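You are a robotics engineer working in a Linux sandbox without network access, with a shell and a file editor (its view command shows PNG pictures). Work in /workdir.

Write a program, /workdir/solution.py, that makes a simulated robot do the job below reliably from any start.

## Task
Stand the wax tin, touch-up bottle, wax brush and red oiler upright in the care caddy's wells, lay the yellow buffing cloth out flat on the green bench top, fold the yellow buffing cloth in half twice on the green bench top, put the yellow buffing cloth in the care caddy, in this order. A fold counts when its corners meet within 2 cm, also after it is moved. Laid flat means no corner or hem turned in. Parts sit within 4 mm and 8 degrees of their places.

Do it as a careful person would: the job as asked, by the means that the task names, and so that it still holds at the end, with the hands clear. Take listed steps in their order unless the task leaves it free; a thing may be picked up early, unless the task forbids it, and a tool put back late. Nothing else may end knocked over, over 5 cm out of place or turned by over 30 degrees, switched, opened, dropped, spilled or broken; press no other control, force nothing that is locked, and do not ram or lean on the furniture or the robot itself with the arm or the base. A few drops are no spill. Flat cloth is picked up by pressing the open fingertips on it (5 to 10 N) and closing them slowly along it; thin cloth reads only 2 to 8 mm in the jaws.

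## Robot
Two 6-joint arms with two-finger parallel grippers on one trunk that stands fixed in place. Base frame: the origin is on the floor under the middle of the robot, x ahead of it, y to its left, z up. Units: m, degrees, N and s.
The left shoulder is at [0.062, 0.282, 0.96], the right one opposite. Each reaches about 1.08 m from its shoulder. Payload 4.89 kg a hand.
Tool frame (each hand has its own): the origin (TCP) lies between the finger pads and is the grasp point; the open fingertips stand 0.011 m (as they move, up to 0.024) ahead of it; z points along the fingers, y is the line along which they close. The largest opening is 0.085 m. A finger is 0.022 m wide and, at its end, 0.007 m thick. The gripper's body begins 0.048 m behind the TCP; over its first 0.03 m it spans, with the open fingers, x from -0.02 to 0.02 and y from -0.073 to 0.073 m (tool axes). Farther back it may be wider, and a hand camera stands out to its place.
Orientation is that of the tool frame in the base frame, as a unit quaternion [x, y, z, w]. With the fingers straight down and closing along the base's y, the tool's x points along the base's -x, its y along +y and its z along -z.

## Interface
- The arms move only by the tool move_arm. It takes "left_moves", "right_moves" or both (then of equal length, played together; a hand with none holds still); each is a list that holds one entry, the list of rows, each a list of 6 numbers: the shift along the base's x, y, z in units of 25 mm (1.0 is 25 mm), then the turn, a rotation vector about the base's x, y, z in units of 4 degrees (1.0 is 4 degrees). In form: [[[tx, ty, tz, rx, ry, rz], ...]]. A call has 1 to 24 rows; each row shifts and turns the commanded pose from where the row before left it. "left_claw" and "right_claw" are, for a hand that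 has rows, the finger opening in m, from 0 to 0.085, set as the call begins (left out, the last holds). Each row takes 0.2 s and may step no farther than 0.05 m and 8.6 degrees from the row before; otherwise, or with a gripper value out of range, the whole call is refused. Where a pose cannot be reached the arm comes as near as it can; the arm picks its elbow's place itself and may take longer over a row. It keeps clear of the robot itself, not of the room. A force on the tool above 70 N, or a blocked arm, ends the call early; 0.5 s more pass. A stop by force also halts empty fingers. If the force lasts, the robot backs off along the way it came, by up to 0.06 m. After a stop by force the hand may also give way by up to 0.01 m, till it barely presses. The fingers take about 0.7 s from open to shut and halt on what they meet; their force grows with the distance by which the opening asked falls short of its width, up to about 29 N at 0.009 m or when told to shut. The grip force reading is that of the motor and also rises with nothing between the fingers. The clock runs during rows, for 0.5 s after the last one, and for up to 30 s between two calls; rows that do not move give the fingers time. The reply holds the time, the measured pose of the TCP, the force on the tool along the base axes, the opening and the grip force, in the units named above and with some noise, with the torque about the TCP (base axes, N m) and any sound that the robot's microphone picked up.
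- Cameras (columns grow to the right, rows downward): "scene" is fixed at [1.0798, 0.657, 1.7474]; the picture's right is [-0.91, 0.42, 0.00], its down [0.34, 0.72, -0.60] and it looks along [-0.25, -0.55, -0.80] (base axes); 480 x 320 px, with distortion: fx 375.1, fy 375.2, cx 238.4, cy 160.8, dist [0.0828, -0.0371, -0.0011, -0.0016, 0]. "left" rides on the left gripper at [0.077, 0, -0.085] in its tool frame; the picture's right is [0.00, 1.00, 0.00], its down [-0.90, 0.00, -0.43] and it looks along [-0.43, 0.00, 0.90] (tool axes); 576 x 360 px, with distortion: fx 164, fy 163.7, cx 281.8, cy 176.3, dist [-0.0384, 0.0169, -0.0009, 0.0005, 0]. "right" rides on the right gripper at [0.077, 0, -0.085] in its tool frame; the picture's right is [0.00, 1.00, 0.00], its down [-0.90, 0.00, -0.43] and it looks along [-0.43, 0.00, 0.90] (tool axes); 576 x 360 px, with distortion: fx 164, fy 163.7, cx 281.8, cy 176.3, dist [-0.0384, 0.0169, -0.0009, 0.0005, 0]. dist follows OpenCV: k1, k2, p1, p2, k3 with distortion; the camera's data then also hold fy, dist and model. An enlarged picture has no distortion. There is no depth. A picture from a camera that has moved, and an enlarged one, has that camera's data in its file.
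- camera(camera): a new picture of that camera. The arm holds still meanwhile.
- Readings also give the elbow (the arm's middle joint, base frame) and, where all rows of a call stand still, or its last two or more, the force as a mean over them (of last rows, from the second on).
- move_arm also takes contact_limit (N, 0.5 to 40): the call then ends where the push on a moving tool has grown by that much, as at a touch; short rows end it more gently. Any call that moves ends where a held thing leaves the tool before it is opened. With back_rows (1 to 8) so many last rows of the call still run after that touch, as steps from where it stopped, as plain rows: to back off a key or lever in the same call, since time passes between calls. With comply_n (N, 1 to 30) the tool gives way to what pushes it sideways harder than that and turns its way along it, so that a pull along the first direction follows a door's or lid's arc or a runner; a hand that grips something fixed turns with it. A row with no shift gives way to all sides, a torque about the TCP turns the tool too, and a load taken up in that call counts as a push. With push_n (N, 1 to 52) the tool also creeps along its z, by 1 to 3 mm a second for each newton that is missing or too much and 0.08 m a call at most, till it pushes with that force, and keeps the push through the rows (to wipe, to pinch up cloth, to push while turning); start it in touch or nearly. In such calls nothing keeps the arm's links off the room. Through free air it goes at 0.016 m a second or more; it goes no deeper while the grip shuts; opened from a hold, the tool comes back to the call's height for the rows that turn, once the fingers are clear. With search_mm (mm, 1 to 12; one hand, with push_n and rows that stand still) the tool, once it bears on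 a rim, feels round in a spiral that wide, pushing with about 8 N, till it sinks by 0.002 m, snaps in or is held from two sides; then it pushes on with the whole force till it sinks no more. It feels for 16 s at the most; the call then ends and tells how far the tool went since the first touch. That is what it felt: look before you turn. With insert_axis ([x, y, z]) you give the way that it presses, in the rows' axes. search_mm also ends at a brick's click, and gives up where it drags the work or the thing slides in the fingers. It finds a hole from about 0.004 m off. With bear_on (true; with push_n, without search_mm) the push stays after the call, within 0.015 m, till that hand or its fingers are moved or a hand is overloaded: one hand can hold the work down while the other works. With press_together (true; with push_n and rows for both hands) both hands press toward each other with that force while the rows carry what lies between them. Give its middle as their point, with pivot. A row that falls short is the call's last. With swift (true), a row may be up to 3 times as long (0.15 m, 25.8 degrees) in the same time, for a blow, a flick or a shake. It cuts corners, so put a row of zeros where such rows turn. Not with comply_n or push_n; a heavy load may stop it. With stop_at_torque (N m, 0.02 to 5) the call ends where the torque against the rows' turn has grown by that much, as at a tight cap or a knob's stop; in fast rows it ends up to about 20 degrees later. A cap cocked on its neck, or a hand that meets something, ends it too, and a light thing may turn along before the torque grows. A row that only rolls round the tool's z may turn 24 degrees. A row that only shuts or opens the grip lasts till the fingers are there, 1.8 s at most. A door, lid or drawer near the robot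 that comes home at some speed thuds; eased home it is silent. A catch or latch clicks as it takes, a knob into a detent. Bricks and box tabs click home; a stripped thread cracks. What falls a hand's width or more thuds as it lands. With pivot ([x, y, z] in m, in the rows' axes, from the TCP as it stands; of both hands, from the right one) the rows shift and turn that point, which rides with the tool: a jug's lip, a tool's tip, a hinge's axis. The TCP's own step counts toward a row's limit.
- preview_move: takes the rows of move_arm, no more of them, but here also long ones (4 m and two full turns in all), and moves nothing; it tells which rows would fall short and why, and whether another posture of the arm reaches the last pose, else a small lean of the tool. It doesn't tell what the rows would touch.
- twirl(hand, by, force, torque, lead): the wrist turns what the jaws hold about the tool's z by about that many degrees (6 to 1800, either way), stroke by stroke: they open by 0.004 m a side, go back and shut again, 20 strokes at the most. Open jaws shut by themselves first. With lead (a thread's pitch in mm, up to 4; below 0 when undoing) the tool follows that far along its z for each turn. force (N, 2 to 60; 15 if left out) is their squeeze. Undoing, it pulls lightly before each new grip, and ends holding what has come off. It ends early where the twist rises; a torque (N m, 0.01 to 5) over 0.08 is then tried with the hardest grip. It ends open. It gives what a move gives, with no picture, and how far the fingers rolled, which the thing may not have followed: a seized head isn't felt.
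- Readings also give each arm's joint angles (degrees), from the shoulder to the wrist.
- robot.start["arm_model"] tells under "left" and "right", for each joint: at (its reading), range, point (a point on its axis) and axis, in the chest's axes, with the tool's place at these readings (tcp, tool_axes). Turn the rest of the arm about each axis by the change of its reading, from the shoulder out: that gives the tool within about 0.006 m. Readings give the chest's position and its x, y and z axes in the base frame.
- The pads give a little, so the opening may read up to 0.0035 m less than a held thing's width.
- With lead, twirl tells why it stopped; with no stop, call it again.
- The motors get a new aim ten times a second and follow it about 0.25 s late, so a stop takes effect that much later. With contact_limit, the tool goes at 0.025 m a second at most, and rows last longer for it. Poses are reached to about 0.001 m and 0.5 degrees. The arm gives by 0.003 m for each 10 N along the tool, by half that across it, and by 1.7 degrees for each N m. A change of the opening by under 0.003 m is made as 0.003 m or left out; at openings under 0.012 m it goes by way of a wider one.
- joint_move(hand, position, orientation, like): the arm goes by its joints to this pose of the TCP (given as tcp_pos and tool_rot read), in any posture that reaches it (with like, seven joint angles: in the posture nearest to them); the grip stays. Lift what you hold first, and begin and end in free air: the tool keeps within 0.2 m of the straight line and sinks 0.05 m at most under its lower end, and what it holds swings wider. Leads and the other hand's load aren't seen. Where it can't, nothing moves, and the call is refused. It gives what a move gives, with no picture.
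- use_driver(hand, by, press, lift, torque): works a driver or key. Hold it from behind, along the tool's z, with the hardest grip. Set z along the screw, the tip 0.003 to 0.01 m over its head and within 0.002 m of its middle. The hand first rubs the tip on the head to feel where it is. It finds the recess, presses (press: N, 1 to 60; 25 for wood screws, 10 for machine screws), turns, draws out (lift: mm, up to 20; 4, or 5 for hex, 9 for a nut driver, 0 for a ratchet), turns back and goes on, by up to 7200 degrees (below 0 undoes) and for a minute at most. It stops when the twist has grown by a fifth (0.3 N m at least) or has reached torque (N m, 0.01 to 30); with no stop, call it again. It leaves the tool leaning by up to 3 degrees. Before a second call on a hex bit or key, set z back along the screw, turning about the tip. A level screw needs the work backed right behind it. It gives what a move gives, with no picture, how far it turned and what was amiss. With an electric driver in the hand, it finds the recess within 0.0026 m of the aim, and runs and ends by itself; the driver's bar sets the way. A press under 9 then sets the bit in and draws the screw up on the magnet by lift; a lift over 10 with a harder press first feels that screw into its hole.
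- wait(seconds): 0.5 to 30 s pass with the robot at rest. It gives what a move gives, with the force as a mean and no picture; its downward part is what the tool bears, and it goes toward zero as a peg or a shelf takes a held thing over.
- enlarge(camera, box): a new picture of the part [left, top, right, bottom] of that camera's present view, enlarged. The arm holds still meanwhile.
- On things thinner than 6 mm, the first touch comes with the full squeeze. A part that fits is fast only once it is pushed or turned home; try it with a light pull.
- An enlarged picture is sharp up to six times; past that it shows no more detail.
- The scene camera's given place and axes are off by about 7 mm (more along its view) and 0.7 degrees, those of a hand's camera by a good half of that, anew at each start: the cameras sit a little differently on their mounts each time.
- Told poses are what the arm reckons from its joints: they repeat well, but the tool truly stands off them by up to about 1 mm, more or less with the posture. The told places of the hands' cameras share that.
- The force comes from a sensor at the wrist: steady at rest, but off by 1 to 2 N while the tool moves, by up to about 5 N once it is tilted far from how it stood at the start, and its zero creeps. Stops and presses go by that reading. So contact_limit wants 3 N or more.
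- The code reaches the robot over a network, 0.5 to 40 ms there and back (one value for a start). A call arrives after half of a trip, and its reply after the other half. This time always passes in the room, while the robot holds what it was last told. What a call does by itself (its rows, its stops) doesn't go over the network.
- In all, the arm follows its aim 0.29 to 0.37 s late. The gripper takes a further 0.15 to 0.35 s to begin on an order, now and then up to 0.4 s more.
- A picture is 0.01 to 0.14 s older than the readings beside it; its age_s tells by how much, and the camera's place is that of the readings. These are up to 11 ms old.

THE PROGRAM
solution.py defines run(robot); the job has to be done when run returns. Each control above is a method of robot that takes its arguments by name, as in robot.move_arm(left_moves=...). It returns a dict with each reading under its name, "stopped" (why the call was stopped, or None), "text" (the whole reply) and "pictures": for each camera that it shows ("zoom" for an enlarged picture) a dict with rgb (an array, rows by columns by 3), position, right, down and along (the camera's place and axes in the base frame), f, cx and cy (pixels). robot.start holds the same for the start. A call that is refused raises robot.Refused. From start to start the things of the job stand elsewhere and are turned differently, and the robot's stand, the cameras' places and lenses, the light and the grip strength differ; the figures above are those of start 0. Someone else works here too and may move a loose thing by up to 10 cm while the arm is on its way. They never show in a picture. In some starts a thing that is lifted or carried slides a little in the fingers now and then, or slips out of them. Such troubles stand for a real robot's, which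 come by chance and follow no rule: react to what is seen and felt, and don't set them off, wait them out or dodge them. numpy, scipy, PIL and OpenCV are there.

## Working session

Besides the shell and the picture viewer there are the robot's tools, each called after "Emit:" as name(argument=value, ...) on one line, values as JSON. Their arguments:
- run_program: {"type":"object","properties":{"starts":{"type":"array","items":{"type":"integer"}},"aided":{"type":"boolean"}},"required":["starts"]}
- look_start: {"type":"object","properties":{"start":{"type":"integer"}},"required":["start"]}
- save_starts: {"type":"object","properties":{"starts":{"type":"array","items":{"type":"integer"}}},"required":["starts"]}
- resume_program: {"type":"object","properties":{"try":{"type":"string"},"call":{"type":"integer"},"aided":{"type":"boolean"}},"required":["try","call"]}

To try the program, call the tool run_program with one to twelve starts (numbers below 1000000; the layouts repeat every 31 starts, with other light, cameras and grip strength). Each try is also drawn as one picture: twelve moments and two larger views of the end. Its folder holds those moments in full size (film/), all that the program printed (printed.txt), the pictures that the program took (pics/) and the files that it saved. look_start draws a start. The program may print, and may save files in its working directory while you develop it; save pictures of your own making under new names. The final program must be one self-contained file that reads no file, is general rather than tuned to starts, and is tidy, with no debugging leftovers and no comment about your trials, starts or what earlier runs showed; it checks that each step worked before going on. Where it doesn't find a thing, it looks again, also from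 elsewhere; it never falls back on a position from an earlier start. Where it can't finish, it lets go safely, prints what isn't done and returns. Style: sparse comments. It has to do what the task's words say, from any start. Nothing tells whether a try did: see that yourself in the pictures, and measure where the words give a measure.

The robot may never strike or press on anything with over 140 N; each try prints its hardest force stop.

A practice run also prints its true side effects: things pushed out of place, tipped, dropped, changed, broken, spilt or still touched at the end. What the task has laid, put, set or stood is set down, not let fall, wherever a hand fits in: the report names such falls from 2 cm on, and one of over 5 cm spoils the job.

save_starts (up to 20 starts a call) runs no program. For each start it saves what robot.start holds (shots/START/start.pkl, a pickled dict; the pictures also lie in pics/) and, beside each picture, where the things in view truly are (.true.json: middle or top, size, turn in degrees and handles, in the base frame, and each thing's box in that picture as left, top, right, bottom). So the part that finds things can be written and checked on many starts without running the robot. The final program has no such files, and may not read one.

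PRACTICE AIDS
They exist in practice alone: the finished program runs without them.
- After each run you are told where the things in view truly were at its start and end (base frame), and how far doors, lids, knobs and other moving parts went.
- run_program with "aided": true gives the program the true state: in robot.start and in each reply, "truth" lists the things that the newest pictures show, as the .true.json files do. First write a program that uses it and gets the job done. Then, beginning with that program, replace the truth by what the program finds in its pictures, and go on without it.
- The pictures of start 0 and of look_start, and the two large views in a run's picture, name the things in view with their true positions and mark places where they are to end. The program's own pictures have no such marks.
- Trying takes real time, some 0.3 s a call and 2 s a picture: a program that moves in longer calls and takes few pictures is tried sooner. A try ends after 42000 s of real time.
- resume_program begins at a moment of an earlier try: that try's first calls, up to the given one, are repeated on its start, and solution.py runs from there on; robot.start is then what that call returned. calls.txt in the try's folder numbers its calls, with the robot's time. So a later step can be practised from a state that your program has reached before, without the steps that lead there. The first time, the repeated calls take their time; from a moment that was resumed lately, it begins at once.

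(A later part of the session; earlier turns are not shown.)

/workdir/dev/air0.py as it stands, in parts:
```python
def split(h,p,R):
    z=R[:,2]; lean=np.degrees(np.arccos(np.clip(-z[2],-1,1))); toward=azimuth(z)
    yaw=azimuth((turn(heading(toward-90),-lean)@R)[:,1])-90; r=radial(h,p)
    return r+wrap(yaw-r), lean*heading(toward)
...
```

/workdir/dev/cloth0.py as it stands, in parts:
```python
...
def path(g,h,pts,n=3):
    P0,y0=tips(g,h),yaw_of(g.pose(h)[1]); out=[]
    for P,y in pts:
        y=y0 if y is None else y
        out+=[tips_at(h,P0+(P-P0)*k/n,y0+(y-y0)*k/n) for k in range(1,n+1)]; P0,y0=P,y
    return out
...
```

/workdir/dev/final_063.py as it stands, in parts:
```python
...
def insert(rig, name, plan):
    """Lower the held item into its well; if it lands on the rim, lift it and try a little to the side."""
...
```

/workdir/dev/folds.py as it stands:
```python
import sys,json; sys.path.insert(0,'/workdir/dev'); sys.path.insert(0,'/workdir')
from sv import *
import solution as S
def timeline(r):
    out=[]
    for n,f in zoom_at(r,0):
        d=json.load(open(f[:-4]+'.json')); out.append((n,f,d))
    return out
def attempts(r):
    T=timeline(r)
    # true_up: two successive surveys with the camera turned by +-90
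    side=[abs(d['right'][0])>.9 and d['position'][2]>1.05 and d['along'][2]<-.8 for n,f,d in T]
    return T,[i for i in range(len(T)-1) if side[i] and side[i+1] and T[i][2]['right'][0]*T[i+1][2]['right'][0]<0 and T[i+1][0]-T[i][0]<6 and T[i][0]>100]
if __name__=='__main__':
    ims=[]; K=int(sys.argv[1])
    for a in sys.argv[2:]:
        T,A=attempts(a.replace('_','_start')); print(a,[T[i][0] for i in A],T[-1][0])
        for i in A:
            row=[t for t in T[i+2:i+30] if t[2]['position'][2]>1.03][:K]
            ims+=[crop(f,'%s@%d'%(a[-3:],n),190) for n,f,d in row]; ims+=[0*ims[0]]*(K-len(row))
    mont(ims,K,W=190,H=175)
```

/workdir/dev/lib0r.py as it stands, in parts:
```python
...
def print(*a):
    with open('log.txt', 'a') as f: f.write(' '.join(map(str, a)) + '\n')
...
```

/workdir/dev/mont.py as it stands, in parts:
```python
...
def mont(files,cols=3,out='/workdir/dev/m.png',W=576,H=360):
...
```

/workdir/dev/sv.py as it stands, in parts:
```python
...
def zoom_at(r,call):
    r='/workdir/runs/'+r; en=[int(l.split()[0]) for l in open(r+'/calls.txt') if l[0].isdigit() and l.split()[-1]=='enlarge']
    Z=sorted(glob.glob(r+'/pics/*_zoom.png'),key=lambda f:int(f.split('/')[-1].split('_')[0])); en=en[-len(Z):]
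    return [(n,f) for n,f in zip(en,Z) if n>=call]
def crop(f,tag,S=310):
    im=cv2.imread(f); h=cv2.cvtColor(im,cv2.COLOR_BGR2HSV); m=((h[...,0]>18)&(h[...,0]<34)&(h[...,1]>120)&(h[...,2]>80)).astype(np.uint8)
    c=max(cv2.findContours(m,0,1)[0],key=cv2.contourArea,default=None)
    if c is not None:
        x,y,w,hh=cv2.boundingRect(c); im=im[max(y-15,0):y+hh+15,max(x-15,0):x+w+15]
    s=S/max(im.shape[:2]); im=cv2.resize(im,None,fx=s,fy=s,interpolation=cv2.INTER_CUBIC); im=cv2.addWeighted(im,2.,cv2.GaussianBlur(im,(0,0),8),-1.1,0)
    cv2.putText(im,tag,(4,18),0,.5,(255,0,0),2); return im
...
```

```bash
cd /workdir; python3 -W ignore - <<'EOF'
import sys; sys.path.insert(0,'/workdir/dev')
from folds import *
cols=[]
for s in range(251,262):
    T,A=attempts('063_start%d'%s); print(s,[T[i][0] for i in A],T[-1][0])
    row=[t for t in T[A[-1]+2:] if t[2]['position'][2]>1.03]
    cols.append([crop(t[1],'%d@%d'%(s,t[0]),172) for t in (row[0],row[1],row[4],T[-1])])
mont([c[k] for k in range(4) for c in cols],11,W=172,H=172)
EOF
```

```text
251 [485, 1394, 1650] 1765
252 [253, 775, 1068] 1191
253 [347, 820, 1304, 1811, 2107, 2862] 2980
254 [428] 546
255 [415, 725] 840
256 [307] 422
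257 [363, 1027, 1402, 1727, 1909] 2027
258 [311] 426
259 [315] 430
260 [380] 495
261 [282, 594, 884, 1362] 1477
```

View /workdir/dev/m.png

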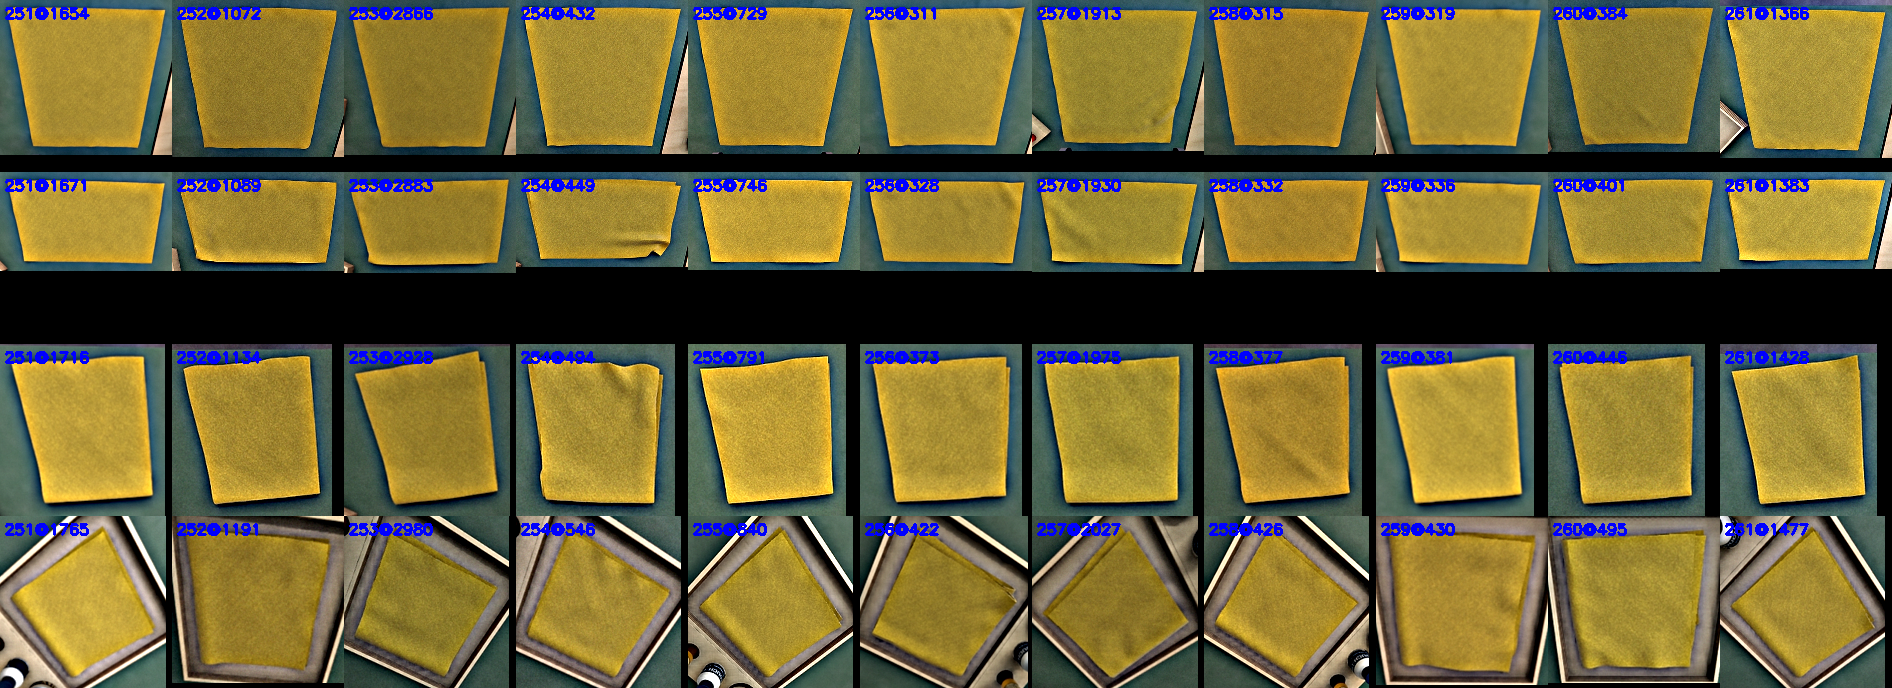

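View /workdir/runs/063_start250/film.png

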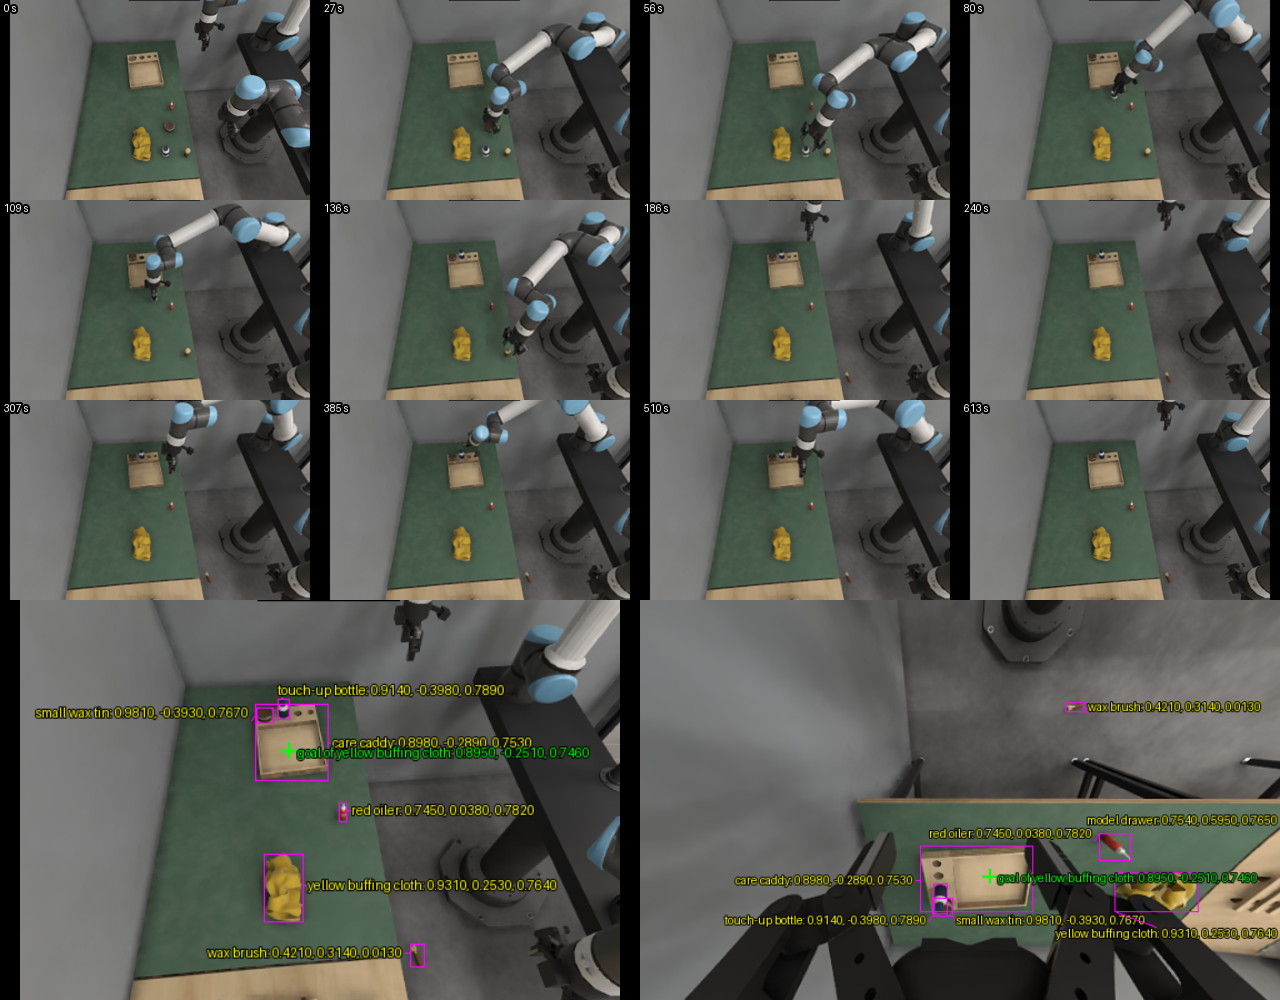

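```bash
cd /workdir; cat src/f_items.py; awk '$2+0>=60 && $2+0<=190 {printf "%s:%s@%s ", $1,substr($4,1,4), $2}' runs/063_start250/calls.txt; python3 - <<'EOF'
import sys; sys.path.insert(0,'/workdir/dev')
from sv import *
t={int(l.split()[0]):float(l.split()[1]) for l in open('runs/063_start250/calls.txt') if l[0].isdigit()}
ims=[]
for n,f in zoom_at('063_start250',0):
    if 105<t[n]<170:
        im=cv2.imread(f); s=300/max(im.shape[:2]); im=cv2.resize(im,None,fx=s,fy=s); cv2.putText(im,'%d %.0fs'%(n,t[n]),(4,18),0,.6,(255,255,0),2); ims.append(im)
mont(ims+[0*ims[0]]*(-len(ims)%6),6,W=300,H=300)
EOF
```

```text
# ---------------------------------------------------------------- standing the items in their wells

Grip = namedtuple('Grip', 'hand lean foot')  # the lean that holds an item upright, and its foot in tool axes
Plan = namedtuple('Plan', 'cost grip height yaw_from yaw_to')
# where to feel for a well: at its middle, then on two rings, first along the camera's line of sight
PROBES = [(0, 0)] + [(.0017, a) for a in (0, 180, 60, 240, 120, 300)] + [(.0032, 180 * k + 30 * (k // 2)) for k in range(12)]


def opening(name, spare):
    return min(2 * ITEMS[name].radius + spare, .085)


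def pad_pose(name, point, yaw, lean):
    """The pose that grips an item with the pads over a point and the fingertips' lowest edge level with it."""
    R = tool(yaw, lean)
    pad = point + UP * (.011 * abs(R[2, 0]) + .012 * abs(R[2, 2]))
    return pad - R[:, 2] * (tip(opening(name, 0)) - .012), R


def grip_on(hand, pose, foot, axis):
    p, R = pose
    x, _, z = axis @ R
    return Grip(hand, np.degrees(np.arctan2(-x, -z)), (foot - p) @ R)


def grip_pose(grip, foot, yaw):
    R = tool(yaw, grip.lean)
    return foot - R @ grip.foot, R


def access_cost(world, hand, name, pose, spare):
    """How awkward it is to come down on an item with a pose; infinite if it can't be done."""
    if not (reachable(hand, pose) and reachable(hand, shifted(pose, .08 * UP), 12)):
        return np.inf
    room = min(world.clearance(arm_balls(hand, shifted(pose, z * UP), opening(name, spare)), [name]) for z in (0, .02))
    return 60 * max(.02 - room, 0) + max(30 - joints(hand, pose)[2], 0) / 40 if room > .003 else np.inf


def grip_yaws(world, name, grip, foot, spare):
    """(cost, yaw) for each heading at which a grip suits an item that stands at a place."""
    middle = radial(grip.hand, foot)
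    options = [(access_cost(world, grip.hand, name, grip_pose(grip, foot, yaw), spare) + abs(yaw - middle) / 600, yaw)
               for yaw in middle + span(160, 10)]
    return [option for option in options if option[0] < np.inf]


def plan_carry(world, hand, name, goal):
    best = Plan(np.inf, None, 0, 0, 0)
    for lean in (0, 8, -8, 15, -15, 22, -22, 28, -28, 35, -35):
        for rank, height in enumerate(ITEMS[name].grips):
            cost = abs(lean) / 22 + .3 * rank
            if cost < best.cost:
                grip = grip_on(hand, pad_pose(name, height * UP, 0, lean), 0 * UP, UP)
                here = grip_yaws(world, name, grip, world.feet[name], .028)
                there = grip_yaws(world, name, grip, goal, .008) if here else []
                best = min([best] + [Plan(cost + a + b + abs(yaw_a - yaw_b) / 600, grip, height, yaw_a, yaw_b)
                                     for a, yaw_a in here for b, yaw_b in there], key=lambda plan: plan.cost)
    return best if best.grip else None


def free_spots(world, name, near, *more):
    """Places on the bench that are clear of everything and in reach of both hands, the best first."""
    spots = grid(world.front + np.arange(.05, .2, .025), np.arange(-.16, .21, .03), [BENCH_Z]).reshape(-1, 3)
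    spots = np.vstack([spots, *more])
    room = np.minimum(distance_to_posts(world, spots, name), world.caddy_distance(spots))
    return spots[np.argsort(norm(spots - near) + 20 * np.maximum(ITEMS[name].radius + .055 - room, 0))]


def low_routes(world, name, start, goal):
    """Ways for an item's foot that pass between the other things and little over the caddy, the best first."""
    radius = ITEMS[name].radius
    bends = grid(world.front + np.arange(.04, .6, .04), np.arange(world.right + .04, world.left, .04), [0]).reshape(-1, 3)
    bends = np.vstack([(start + goal) / 2, bends])
    t = np.linspace(0, 1, 17)[1:, None]
    routes = np.concatenate([start + t * (bends[:, None] - start), bends[:, None] + t * (goal - bends[:, None])], 1)
    room, beside = distance_to_posts(world, routes, name) - radius, world.caddy_distance(routes) - radius
    wanted = np.minimum(.035, .004 + .5 * np.minimum(norm((routes - start)[..., :2]), norm((routes - goal)[..., :2])))
    cost = (norm(np.diff(routes[..., :2], axis=1)) * (1 + (beside[:, 1:] < 0))).sum(1) + 10 * np.maximum(wanted - room, 0).max(1)
    routes[..., 2] = BENCH_Z + np.clip(.065 - .6 * beside, .015, .045)
    return [routes[i] for i in np.argsort(cost) if (room[i] > wanted[i] / 2).all()][:25]


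def seen_grip(rig, name, grip):
    """How a held item sits in the fingers by now."""
    p, R = rig.pose(grip.hand)
    view = rig.picture(grip.hand, p + cube(vec(0, 0, .01), .035, .035, .06) @ R.T)
    view.hidden = hidden(rig.world, view, name, p)
    likely, pad = likeness(view, name, 2), vec(0, 0, .011)

    def placed(changes):
        across, along, tilt = changes.T[:, :, None]
        T = Rotation.from_rotvec(tilt * vec(0, 1, 0), degrees=True)
        axes = T.apply(tool(0, grip.lean)[2])
        return p + (pad + T.apply(grip.foot - pad) + across * np.cross((0, 1, 0), axes) - along * axes) @ R.T, axes @ R.T

    def score(changes):
        doubt = np.minimum((changes[:, 0] / .014) ** 2, .04) + np.minimum(abs(changes[:, 1:]) / (.2, 200), .06).sum(1)
        return likely(*placed(changes), 0) - doubt

    changes = np.vstack([grid(across, np.arange(-.006, .043, .003), tilts).reshape(-1, 3)
                         for across, tilts in ((span(.002, .002), span(48, 8)), (span(.021, .003), [0]))])
    change, _ = climb(score, changes[np.argmax(score(changes))], vec(.001, .001, 3), 2)
    value = _  #DEV
    foot, axis = np.concatenate(placed(change[None]))
    save('held', rig, view, hand=grip.hand, name=name, grip=tuple(grip))  #DEV
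    if norm(change * (1000, 1000, 1)) > 4.5 or value < .25: note('   held', (change * (1000, 1000, 1)).round(1), round(value, 2), 'w %.4f' % rig.width(grip.hand), off_truth(rig, name, foot, axis))  #DEV
    return grip_on(grip.hand, (p, R), foot, axis)


def check_grip(rig, name, grip, width):
    if abs(rig.width(grip.hand) - width) > .002 or norm(seen_grip(rig, name, grip).foot - grip.foot) > .006:
        raise Trouble(f'the {name} has slid in the fingers')


def close_on(rig, hand, name):
    rig.still({hand: 0})
    if not -.006 < rig.width(hand) - opening(name, 0) < .003:
        raise Trouble(f'the {name} is not in the hand')


def take(rig, name, plan):
    hand = plan.grip.hand

    def pose(height=plan.height):
        return shifted(grip_pose(plan.grip, rig.world.feet[name], plan.yaw_from), (height - plan.height) * UP)

    rig.park(OTHER[hand])
    rig.rise([hand], .12)
    rig.move({hand: [pose(.115)]}, claw={hand: opening(name, .028)})
    look_at_item(rig, hand, name, .012)
    rig.move({hand: [pose(ITEMS[name].height + .008)]}, skip=[name])
    if rig.move({hand: [pose()]}, skip=[name], touch=5):
        raise Trouble(f'the fingers met something over the {name}')
    before = rig.world.feet[name]
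    look_at_item(rig, hand, name, .008)
    if norm(rig.world.feet[name] - before) < .004:
        rig.world.place(name, (2 * before + rig.world.feet[name]) / 3)
    rig.move({hand: [pose()]}, skip=[name])
    close_on(rig, hand, name)


def bring(rig, name, plan, goal):
    """Carry the held item to over a goal, low between the other things or else over them, and watch it on the way."""
    hand, start, width = plan.grip.hand, rig.world.feet[name], rig.width(plan.grip.hand)
    high = [above(start + t * (goal - start), .1) for t in np.linspace(0, 1, 9)] + [above(goal, .045)]
    for route in low_routes(rig.world, name, start, goal) + [high]:
        feet = [above(start, route[0][2] - BENCH_Z), *route]
        way = np.r_[0, np.cumsum(norm(np.diff(feet, axis=0)[:, :2]))]
        turned = np.clip((way / (way[-1] + 1e-6) - .1) / .7, 0, 1)
        path = [grip_pose(plan.grip, foot, plan.yaw_from + t * (plan.yaw_to - plan.yaw_from)) for foot, t in zip(feet, turned)]
        if not rig.fault(rig.track({hand: path}, .12), skip=[name]):
            break
    else:
        raise Trouble(f'there is no way to carry the {name}')
    stages = (way[-1] - way) // .07
    for stage in np.unique(stages)[::-1]:
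        rig.move({hand: [path[i] for i in np.flatnonzero(stages == stage)]}, .12, skip=[name])
        check_grip(rig, name, plan.grip, width)


def release(rig, name, hand, foot):
    rig.still({hand: opening(name, .01)})
    rig.world.place(name, foot)
    rig.rise([hand], .12, skip=[name])


def set_down(rig, name, grip, spot, yaw):
    rig.move({grip.hand: [grip_pose(grip, spot - .008 * UP, yaw)]}, .02, skip=[name], touch=3)
    release(rig, name, grip.hand, spot)


def insert(rig, name, plan):
    """Lower the held item into its well; if it lands on the rim, lift it and try a little to the side."""
    hand, world = plan.grip.hand, rig.world
    for _ in range(3):
        aim = well(world, name)
        bring(rig, name, plan, aim)
        look_at_caddy(rig, hand, name)
        world.place(name, aim)
        plan = plan._replace(yaw_from=plan.yaw_to)
        if norm(well(world, name) - aim) < .008:
            break
    else:
        raise Trouble('the caddy does not stay put')
    width = rig.width(hand)
    for reach, course in PROBES:
        seat = grip_pose(plan.grip, well(world, name) + reach * heading(plan.yaw_to + course), plan.yaw_to)
        rig.move({hand: [shifted(seat, .028 * UP)]}, .08, skip=[name, 'caddy'])
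        rig.move({hand: [shifted(seat, -.003 * UP)]}, .015, skip=[name, 'caddy'], touch=4)
        high = rig.pose(hand)[0][2] - seat[0][2]
        note('   down', name, (reach, course), round(1000 * high, 1))  #DEV
        if high < .012:
            break
        rig.move({hand: [shifted(rig.pose(hand), (.028 - high) * UP)]}, .05, skip=[name, 'caddy'])
        check_grip(rig, name, plan.grip, width)
    else:
        raise Trouble(f'the {name} does not go into its well')
    release(rig, name, hand, well(world, name))
    look_at_caddy(rig, hand, name)
    world.place(name, well(world, name))
    look_at_item(rig, hand, name, .005)
    world.seated.add(name)


def put_back(rig, name, grip):
    """After a mishap: stand a held item on the bench and draw the hand back."""
    hand, world = grip.hand, rig.world
    for _ in range(4):
        if not .002 < rig.width(hand) < opening(name, .003):
            break
        with suppress(Trouble):
            grip = seen_grip(rig, name, grip)
            p, R = rig.pose(hand)
            foot, yaw = p + R @ grip.foot, rig.yaw(hand)
            world.place(name, foot)
            for spot in free_spots(world, name, foot, above(foot, 0))[:15]:
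                yaws = [(cost + abs(other - yaw) / 100, other) for cost, other in grip_yaws(world, name, grip, spot, .008)]
                if yaws:
                    bring(rig, name, Plan(0, grip, 0, yaw, min(yaws)[1]), spot)
                    return set_down(rig, name, grip, spot, min(yaws)[1])
    else:
        with suppress(Trouble):
            rig.move({hand: [shifted(rig.pose(hand), above(rig.tips(hand), .03) - rig.tips(hand))]}, skip=[name], touch=3)
    if rig.width(hand) > .002:
        rig.still({hand: max(rig.width(hand), opening(name, .01))})
    rig.rise([hand], .12, skip=[name])


def lying_pose(world, name, flip, slant):
    """Across the body of a lying item, the fingers slanting toward its foot."""
    foot, axis, item = world.feet[name], world.axes[name], ITEMS[name]
    return pad_pose(name, foot + item.grips[-1] * axis - min(item.radius - .002, .014) * UP, azimuth(flip * axis), -flip * slant)


def plan_righting(world, name):
    """Ways to take a lying item, each with where and at what heading to stand it, the best first."""
    options = []
    for hand, flip, slant in product(SIDE, (1, -1), range(-10, 51, 10)):
        pose = lying_pose(world, name, flip, slant)
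        grip = grip_on(hand, pose, world.feet[name], world.axes[name])
        options.append((access_cost(world, hand, name, pose, .016) + abs(grip.lean) / 30, grip, (flip, slant)))
    for cost, grip, way in sorted(options, key=lambda option: option[0]):
        for spot in free_spots(world, name, above((world.front, world.feet[name][1]), 0))[:6]:
            yaws = cost < np.inf and grip_yaws(world, name, grip, spot, .008)
            if yaws:
                yield grip, way, spot, min(yaws)[1]
                break


def stand_up(rig, name):
    """Take a lying item across its body, turn it upright and stand it on the bench."""
    world = rig.world
    rig.park(*SIDE)
    rig.still(dict.fromkeys(SIDE, opening(name, .016)))
    for grip, way, spot, yaw in plan_righting(world, name):
        hand, pose = grip.hand, lying_pose(world, name, *way)
        path = [shifted(pose, .11 * UP)] + [grip_pose(grip, above(spot, height), yaw) for height in (.1, .025)]
        if not rig.fault(rig.track({hand: path}, .12, {hand: pose}), skip=[name]):
            break
    else:
        raise Hemmed(f'neither hand can stand the {name} up')
    note('RIGHTING', name, hand, way, spot.round(2), round(grip.lean), round(yaw))  #DEV
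    rig.reach(hand, shifted(pose, .09 * UP), opening(name, .016))
    look_at_item(rig, hand, name, .02)
    pose = lying_pose(world, name, *way)
    rig.move({hand: [shifted(pose, z * UP) for z in (.08, 2 * ITEMS[name].radius + .005)]}, .1, skip=[name])
    rig.move({hand: [pose]}, skip=[name], touch=4)
    grip = grip_on(hand, rig.pose(hand), world.feet[name], world.axes[name])
    try:
        close_on(rig, hand, name)
        rig.move({hand: path[:2]}, .12, skip=[name])
        grip = seen_grip(rig, name, grip)
        rig.move({hand: [grip_pose(grip, above(spot, .02), yaw)]}, .1, skip=[name])
        set_down(rig, name, grip, spot, yaw)
    except Trouble:
        put_back(rig, name, grip)
        raise


def transfer(rig, name, plan, spot=None):
    """Carry an item to a spot on the bench or, without one, into its well."""
    try:
        take(rig, name, plan)
        if spot is None:
            return insert(rig, name, plan)
        bring(rig, name, plan, spot)
        set_down(rig, name, plan.grip, spot, plan.yaw_to)
    except Trouble:
        put_back(rig, name, plan.grip)
        raise


def move_aside(rig, name, near):
    spot = free_spots(rig.world, name, near)[0]
    plan = plan_carry(rig.world, 'left', name, spot) or plan_carry(rig.world, 'right', name, spot)
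    if not plan:
        raise Hemmed(f'neither hand can get at the {name}')
    transfer(rig, name, plan, spot)


def make_way(rig, name):
    """Move the standing item that is nearest to another one away from it."""
    world, place = rig.world, rig.world.feet[name]
    loose = [other for other in world.feet if other != name and other not in world.seated and world.axes[other] is UP]
    nearest = min(loose, key=lambda other: norm(world.feet[other] - place), default=None)
    if nearest and norm(world.feet[nearest] - place) < .15:
        move_aside(rig, nearest, place + .25 * unit(world.feet[nearest] - place))


def roll_clear(rig, name):
    """Roll a lying item under the fingertips toward its freer side."""
    world, item = rig.world, ITEMS[name]
    hand = 'left' if world.feet[name][1] > 0 else 'right'

    def top():
        return world.feet[name] + item.grips[0] * world.axes[name] + item.radius * UP

    way = max(heading(azimuth(world.axes[name]) + vec(90, -90)),
              key=lambda way: world.clearance(np.r_[top() + (item.radius + .02) * way, 0][None], [name])
              + .001 * way @ unit(work_middle(world) - top()))
    yaw = radial(hand, top()) + wrap(azimuth(way) - radial(hand, top()), 180)
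    rig.park(OTHER[hand])
    for strokes_left in (2, 1, 0):
        rig.reach(hand, pointing(hand, top() + .08 * UP, yaw), .06)
        look_at_item(rig, hand, name, .025)
        if strokes_left:
            pose = pointing(hand, top() - .002 * way, yaw)
            rig.still({hand: 0})
            rig.move({hand: [shifted(pose, .012 * UP)]}, .1, skip=[name])
            rig.move({hand: [shifted(pose, -.005 * UP)]}, .008, skip=[name], touch=3)
            rig.move({hand: [shifted(rig.pose(hand), .022 * way - PRESS / 2)]}, .01, rest=3, skip=[name])
            rig.rise([hand], top()[2] - BENCH_Z + .02, speed=.03, skip=[name])


def stand_in_well(rig, name):
    world, hemmed = rig.world, 0
    for _ in range(14):
        try:
            if name not in world.feet:
                raise Trouble(f'the {name} is not to be seen')
            if hemmed:
                world.posts['cloth'] = []  # it gives way to the fingers
            if hemmed > 1:
                make_way(rig, name)
            if world.axes[name] is not UP:
                if hemmed > 1:
                    roll_clear(rig, name)
                stand_up(rig, name)
                continue
            plan = plan_carry(world, 'right', name, well(world, name))
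            note('ITEM', name, rig.n, plan and np.round([plan.grip.lean, *plan[2:]], 3).tolist())  #DEV
            if plan:
                return transfer(rig, name, plan)
            move_aside(rig, name, world.feet[name])
        except Trouble as trouble:
            note('TROUBLE', trouble)  #DEV
            hemmed += isinstance(trouble, Hemmed)
            find_items(world, look_over(rig))
    raise Trouble(f'the {name} is not in its well')
57:move@60.2 58:enla@60.2 59:move@61.1 60:move@63.3 61:move@64.6 62:enla@64.6 63:move@66.8 64:enla@66.8 65:move@69.1 66:enla@69.1 67:move@70.6 68:enla@70.6 69:move@72.2 70:enla@72.2 71:move@73.7 72:enla@73.8 73:enla@73.9 74:move@79.5 75:move@82.0 76:enla@82.0 77:move@84.1 78:move@85.5 79:move@86.5 80:move@87.4 81:move@89.5 82:move@92.2 83:enla@92.2 84:enla@92.2 85:move@93.8 86:move@96.5 87:enla@96.5 88:enla@96.6 89:move@102.0 90:move@104.5 91:enla@104.5 92:move@105.4 93:move@108.6 94:enla@108.6 95:move@109.5 96:move@111.2 97:move@112.2 98:enla@112.3 99:move@114.0 100:enla@114.0 101:move@115.4 102:enla@115.4 103:move@116.9 104:enla@116.9 105:move@118.3 106:enla@118.3 107:move@122.7 108:enla@122.7 109:enla@122.8 110:move@123.8 111:move@126.9 112:move@128.3 113:move@129.4 114:enla@129.4 115:enla@129.4 116:move@134.4 117:enla@134.4 118:move@136.2 119:move@139.3 120:enla@139.4 121:move@140.3 122:move@141.9 123:move@143.2 124:enla@143.2 125:move@144.8 126:enla@144.8 127:move@146.3 128:move@147.3 129:move@148.1 130:move@150.6 131:move@153.0 132:enla@153.0 133:enla@153.1 134:move@154.7 135:move@157.4 136:enla@157.4 137:enla@157.4 138:move@164.6 139:move@168.1 140:move@170.5 141:move@174.7 142:enla@174.7 143:move@176.5 144:move@178.3 145:move@180.0 146:move@181.0 147:move@181.8 148:move@186.3 149:move@189.6 150:enla@189.6 151:enla@189.6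 
```

View /workdir/dev/m.png

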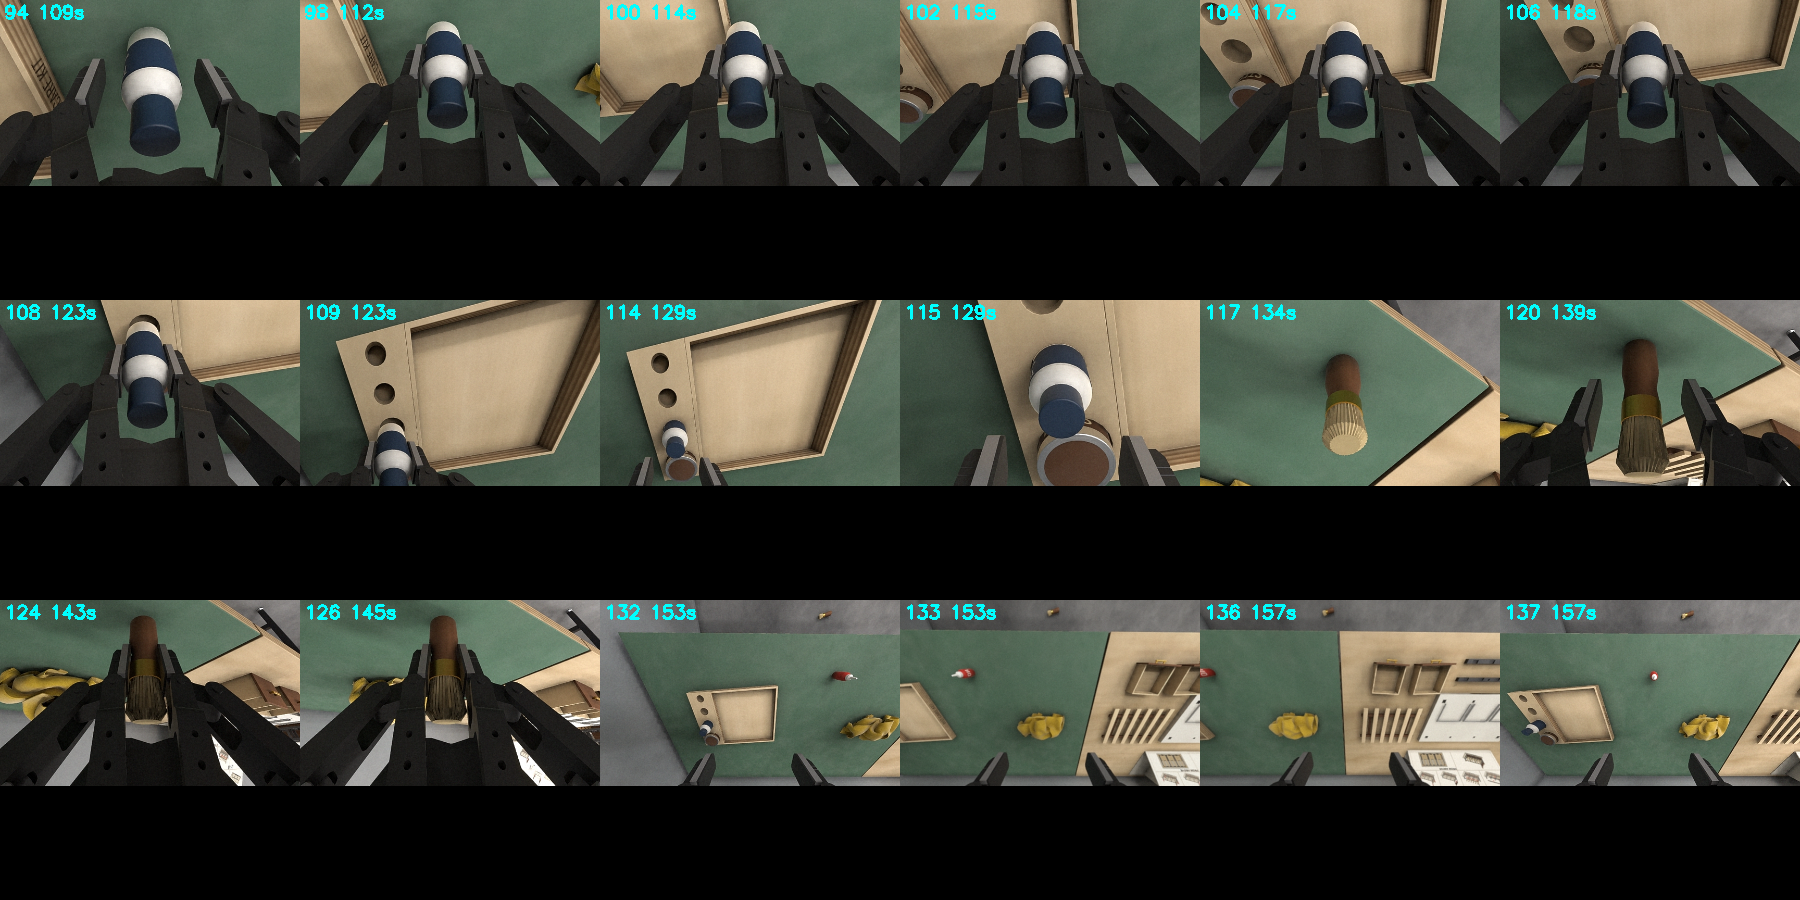

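```bash
cd /workdir && cmp solution.py dev/final_063.py && echo SAME_AS_TESTED && wc -l solution.py && python3 -c "import ast;ast.parse(open('solution.py').read());print('parses')" && echo '--- imports' && grep -nE '^\s*(import|from) ' solution.py; echo '--- file access / truth'; grep -nE "open\(|pickle|np\.load|np\.save|imread|imwrite|truth|\.save\(" solution.py; echo '--- comments'; grep -nE '#' solution.py | head -60; echo '--- prints'; grep -n 'print(' solution.py; ls
```

```text
SAME_AS_TESTED
2054 solution.py
parses
--- imports
2:from collections import namedtuple
3:from contextlib import suppress
4:from copy import copy
5:from itertools import product
7:import cv2
8:import numpy as np
9:from scipy.ndimage import gaussian_filter1d, minimum_filter1d
10:from scipy.optimize import least_squares
11:from scipy.spatial.transform import Rotation
--- file access / truth
--- comments
28:# ---------------------------------------------------------------- geometry
91:# ---------------------------------------------------------------- arm model
216:# ---------------------------------------------------------------- pictures
348:# ---------------------------------------------------------------- the room and the robot
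600:# ---------------------------------------------------------------- finding things
602:# outlines from foot to top: height and radius in mm, and the colour from there on
707:    z = np.where(outer & facing, BENCH_Z, RIM_Z) - .002  # edges show a little low
876:# ---------------------------------------------------------------- standing the items in their wells
878:Grip = namedtuple('Grip', 'hand lean foot')  # the lean that holds an item upright, and its foot in tool axes
880:# where to feel for a well: at its middle, then on two rings, first along the camera's line of sight
1212:                world.posts['cloth'] = []  # it gives way to the fingers
1230:# ---------------------------------------------------------------- seeing the cloth
1346:# ---------------------------------------------------------------- handling the cloth
1350:PRESS = .0015 * UP  # the arm gives this much under about 5 N
1578:        # The cloth may hang over the front edge, so it is not let go here.
1741:            # Laying away turns the cloth over, which brings up what is tucked under.
1752:# ---------------------------------------------------------------- folding and stowing
1757:PADS = vec(0, .028, .12)  # where a hand camera shows the fingertips, in its own axes
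1758:OVER = .115  # how far off the tray's middle the cloth lands
1759:CREEP = .003, .0055  # how far the top half draws back, across and lengthwise, as the cloth goes into the tray
1981:# ---------------------------------------------------------------- the job
1984:# each step with the rectangle that the cloth has to show before it
--- prints
2050:        print(f'Stopped because {trouble}. Not done:', *[f'standing the {name} in its well;' for name in missing],
dev
pics
runs
shots
solution.py
src
start0
```

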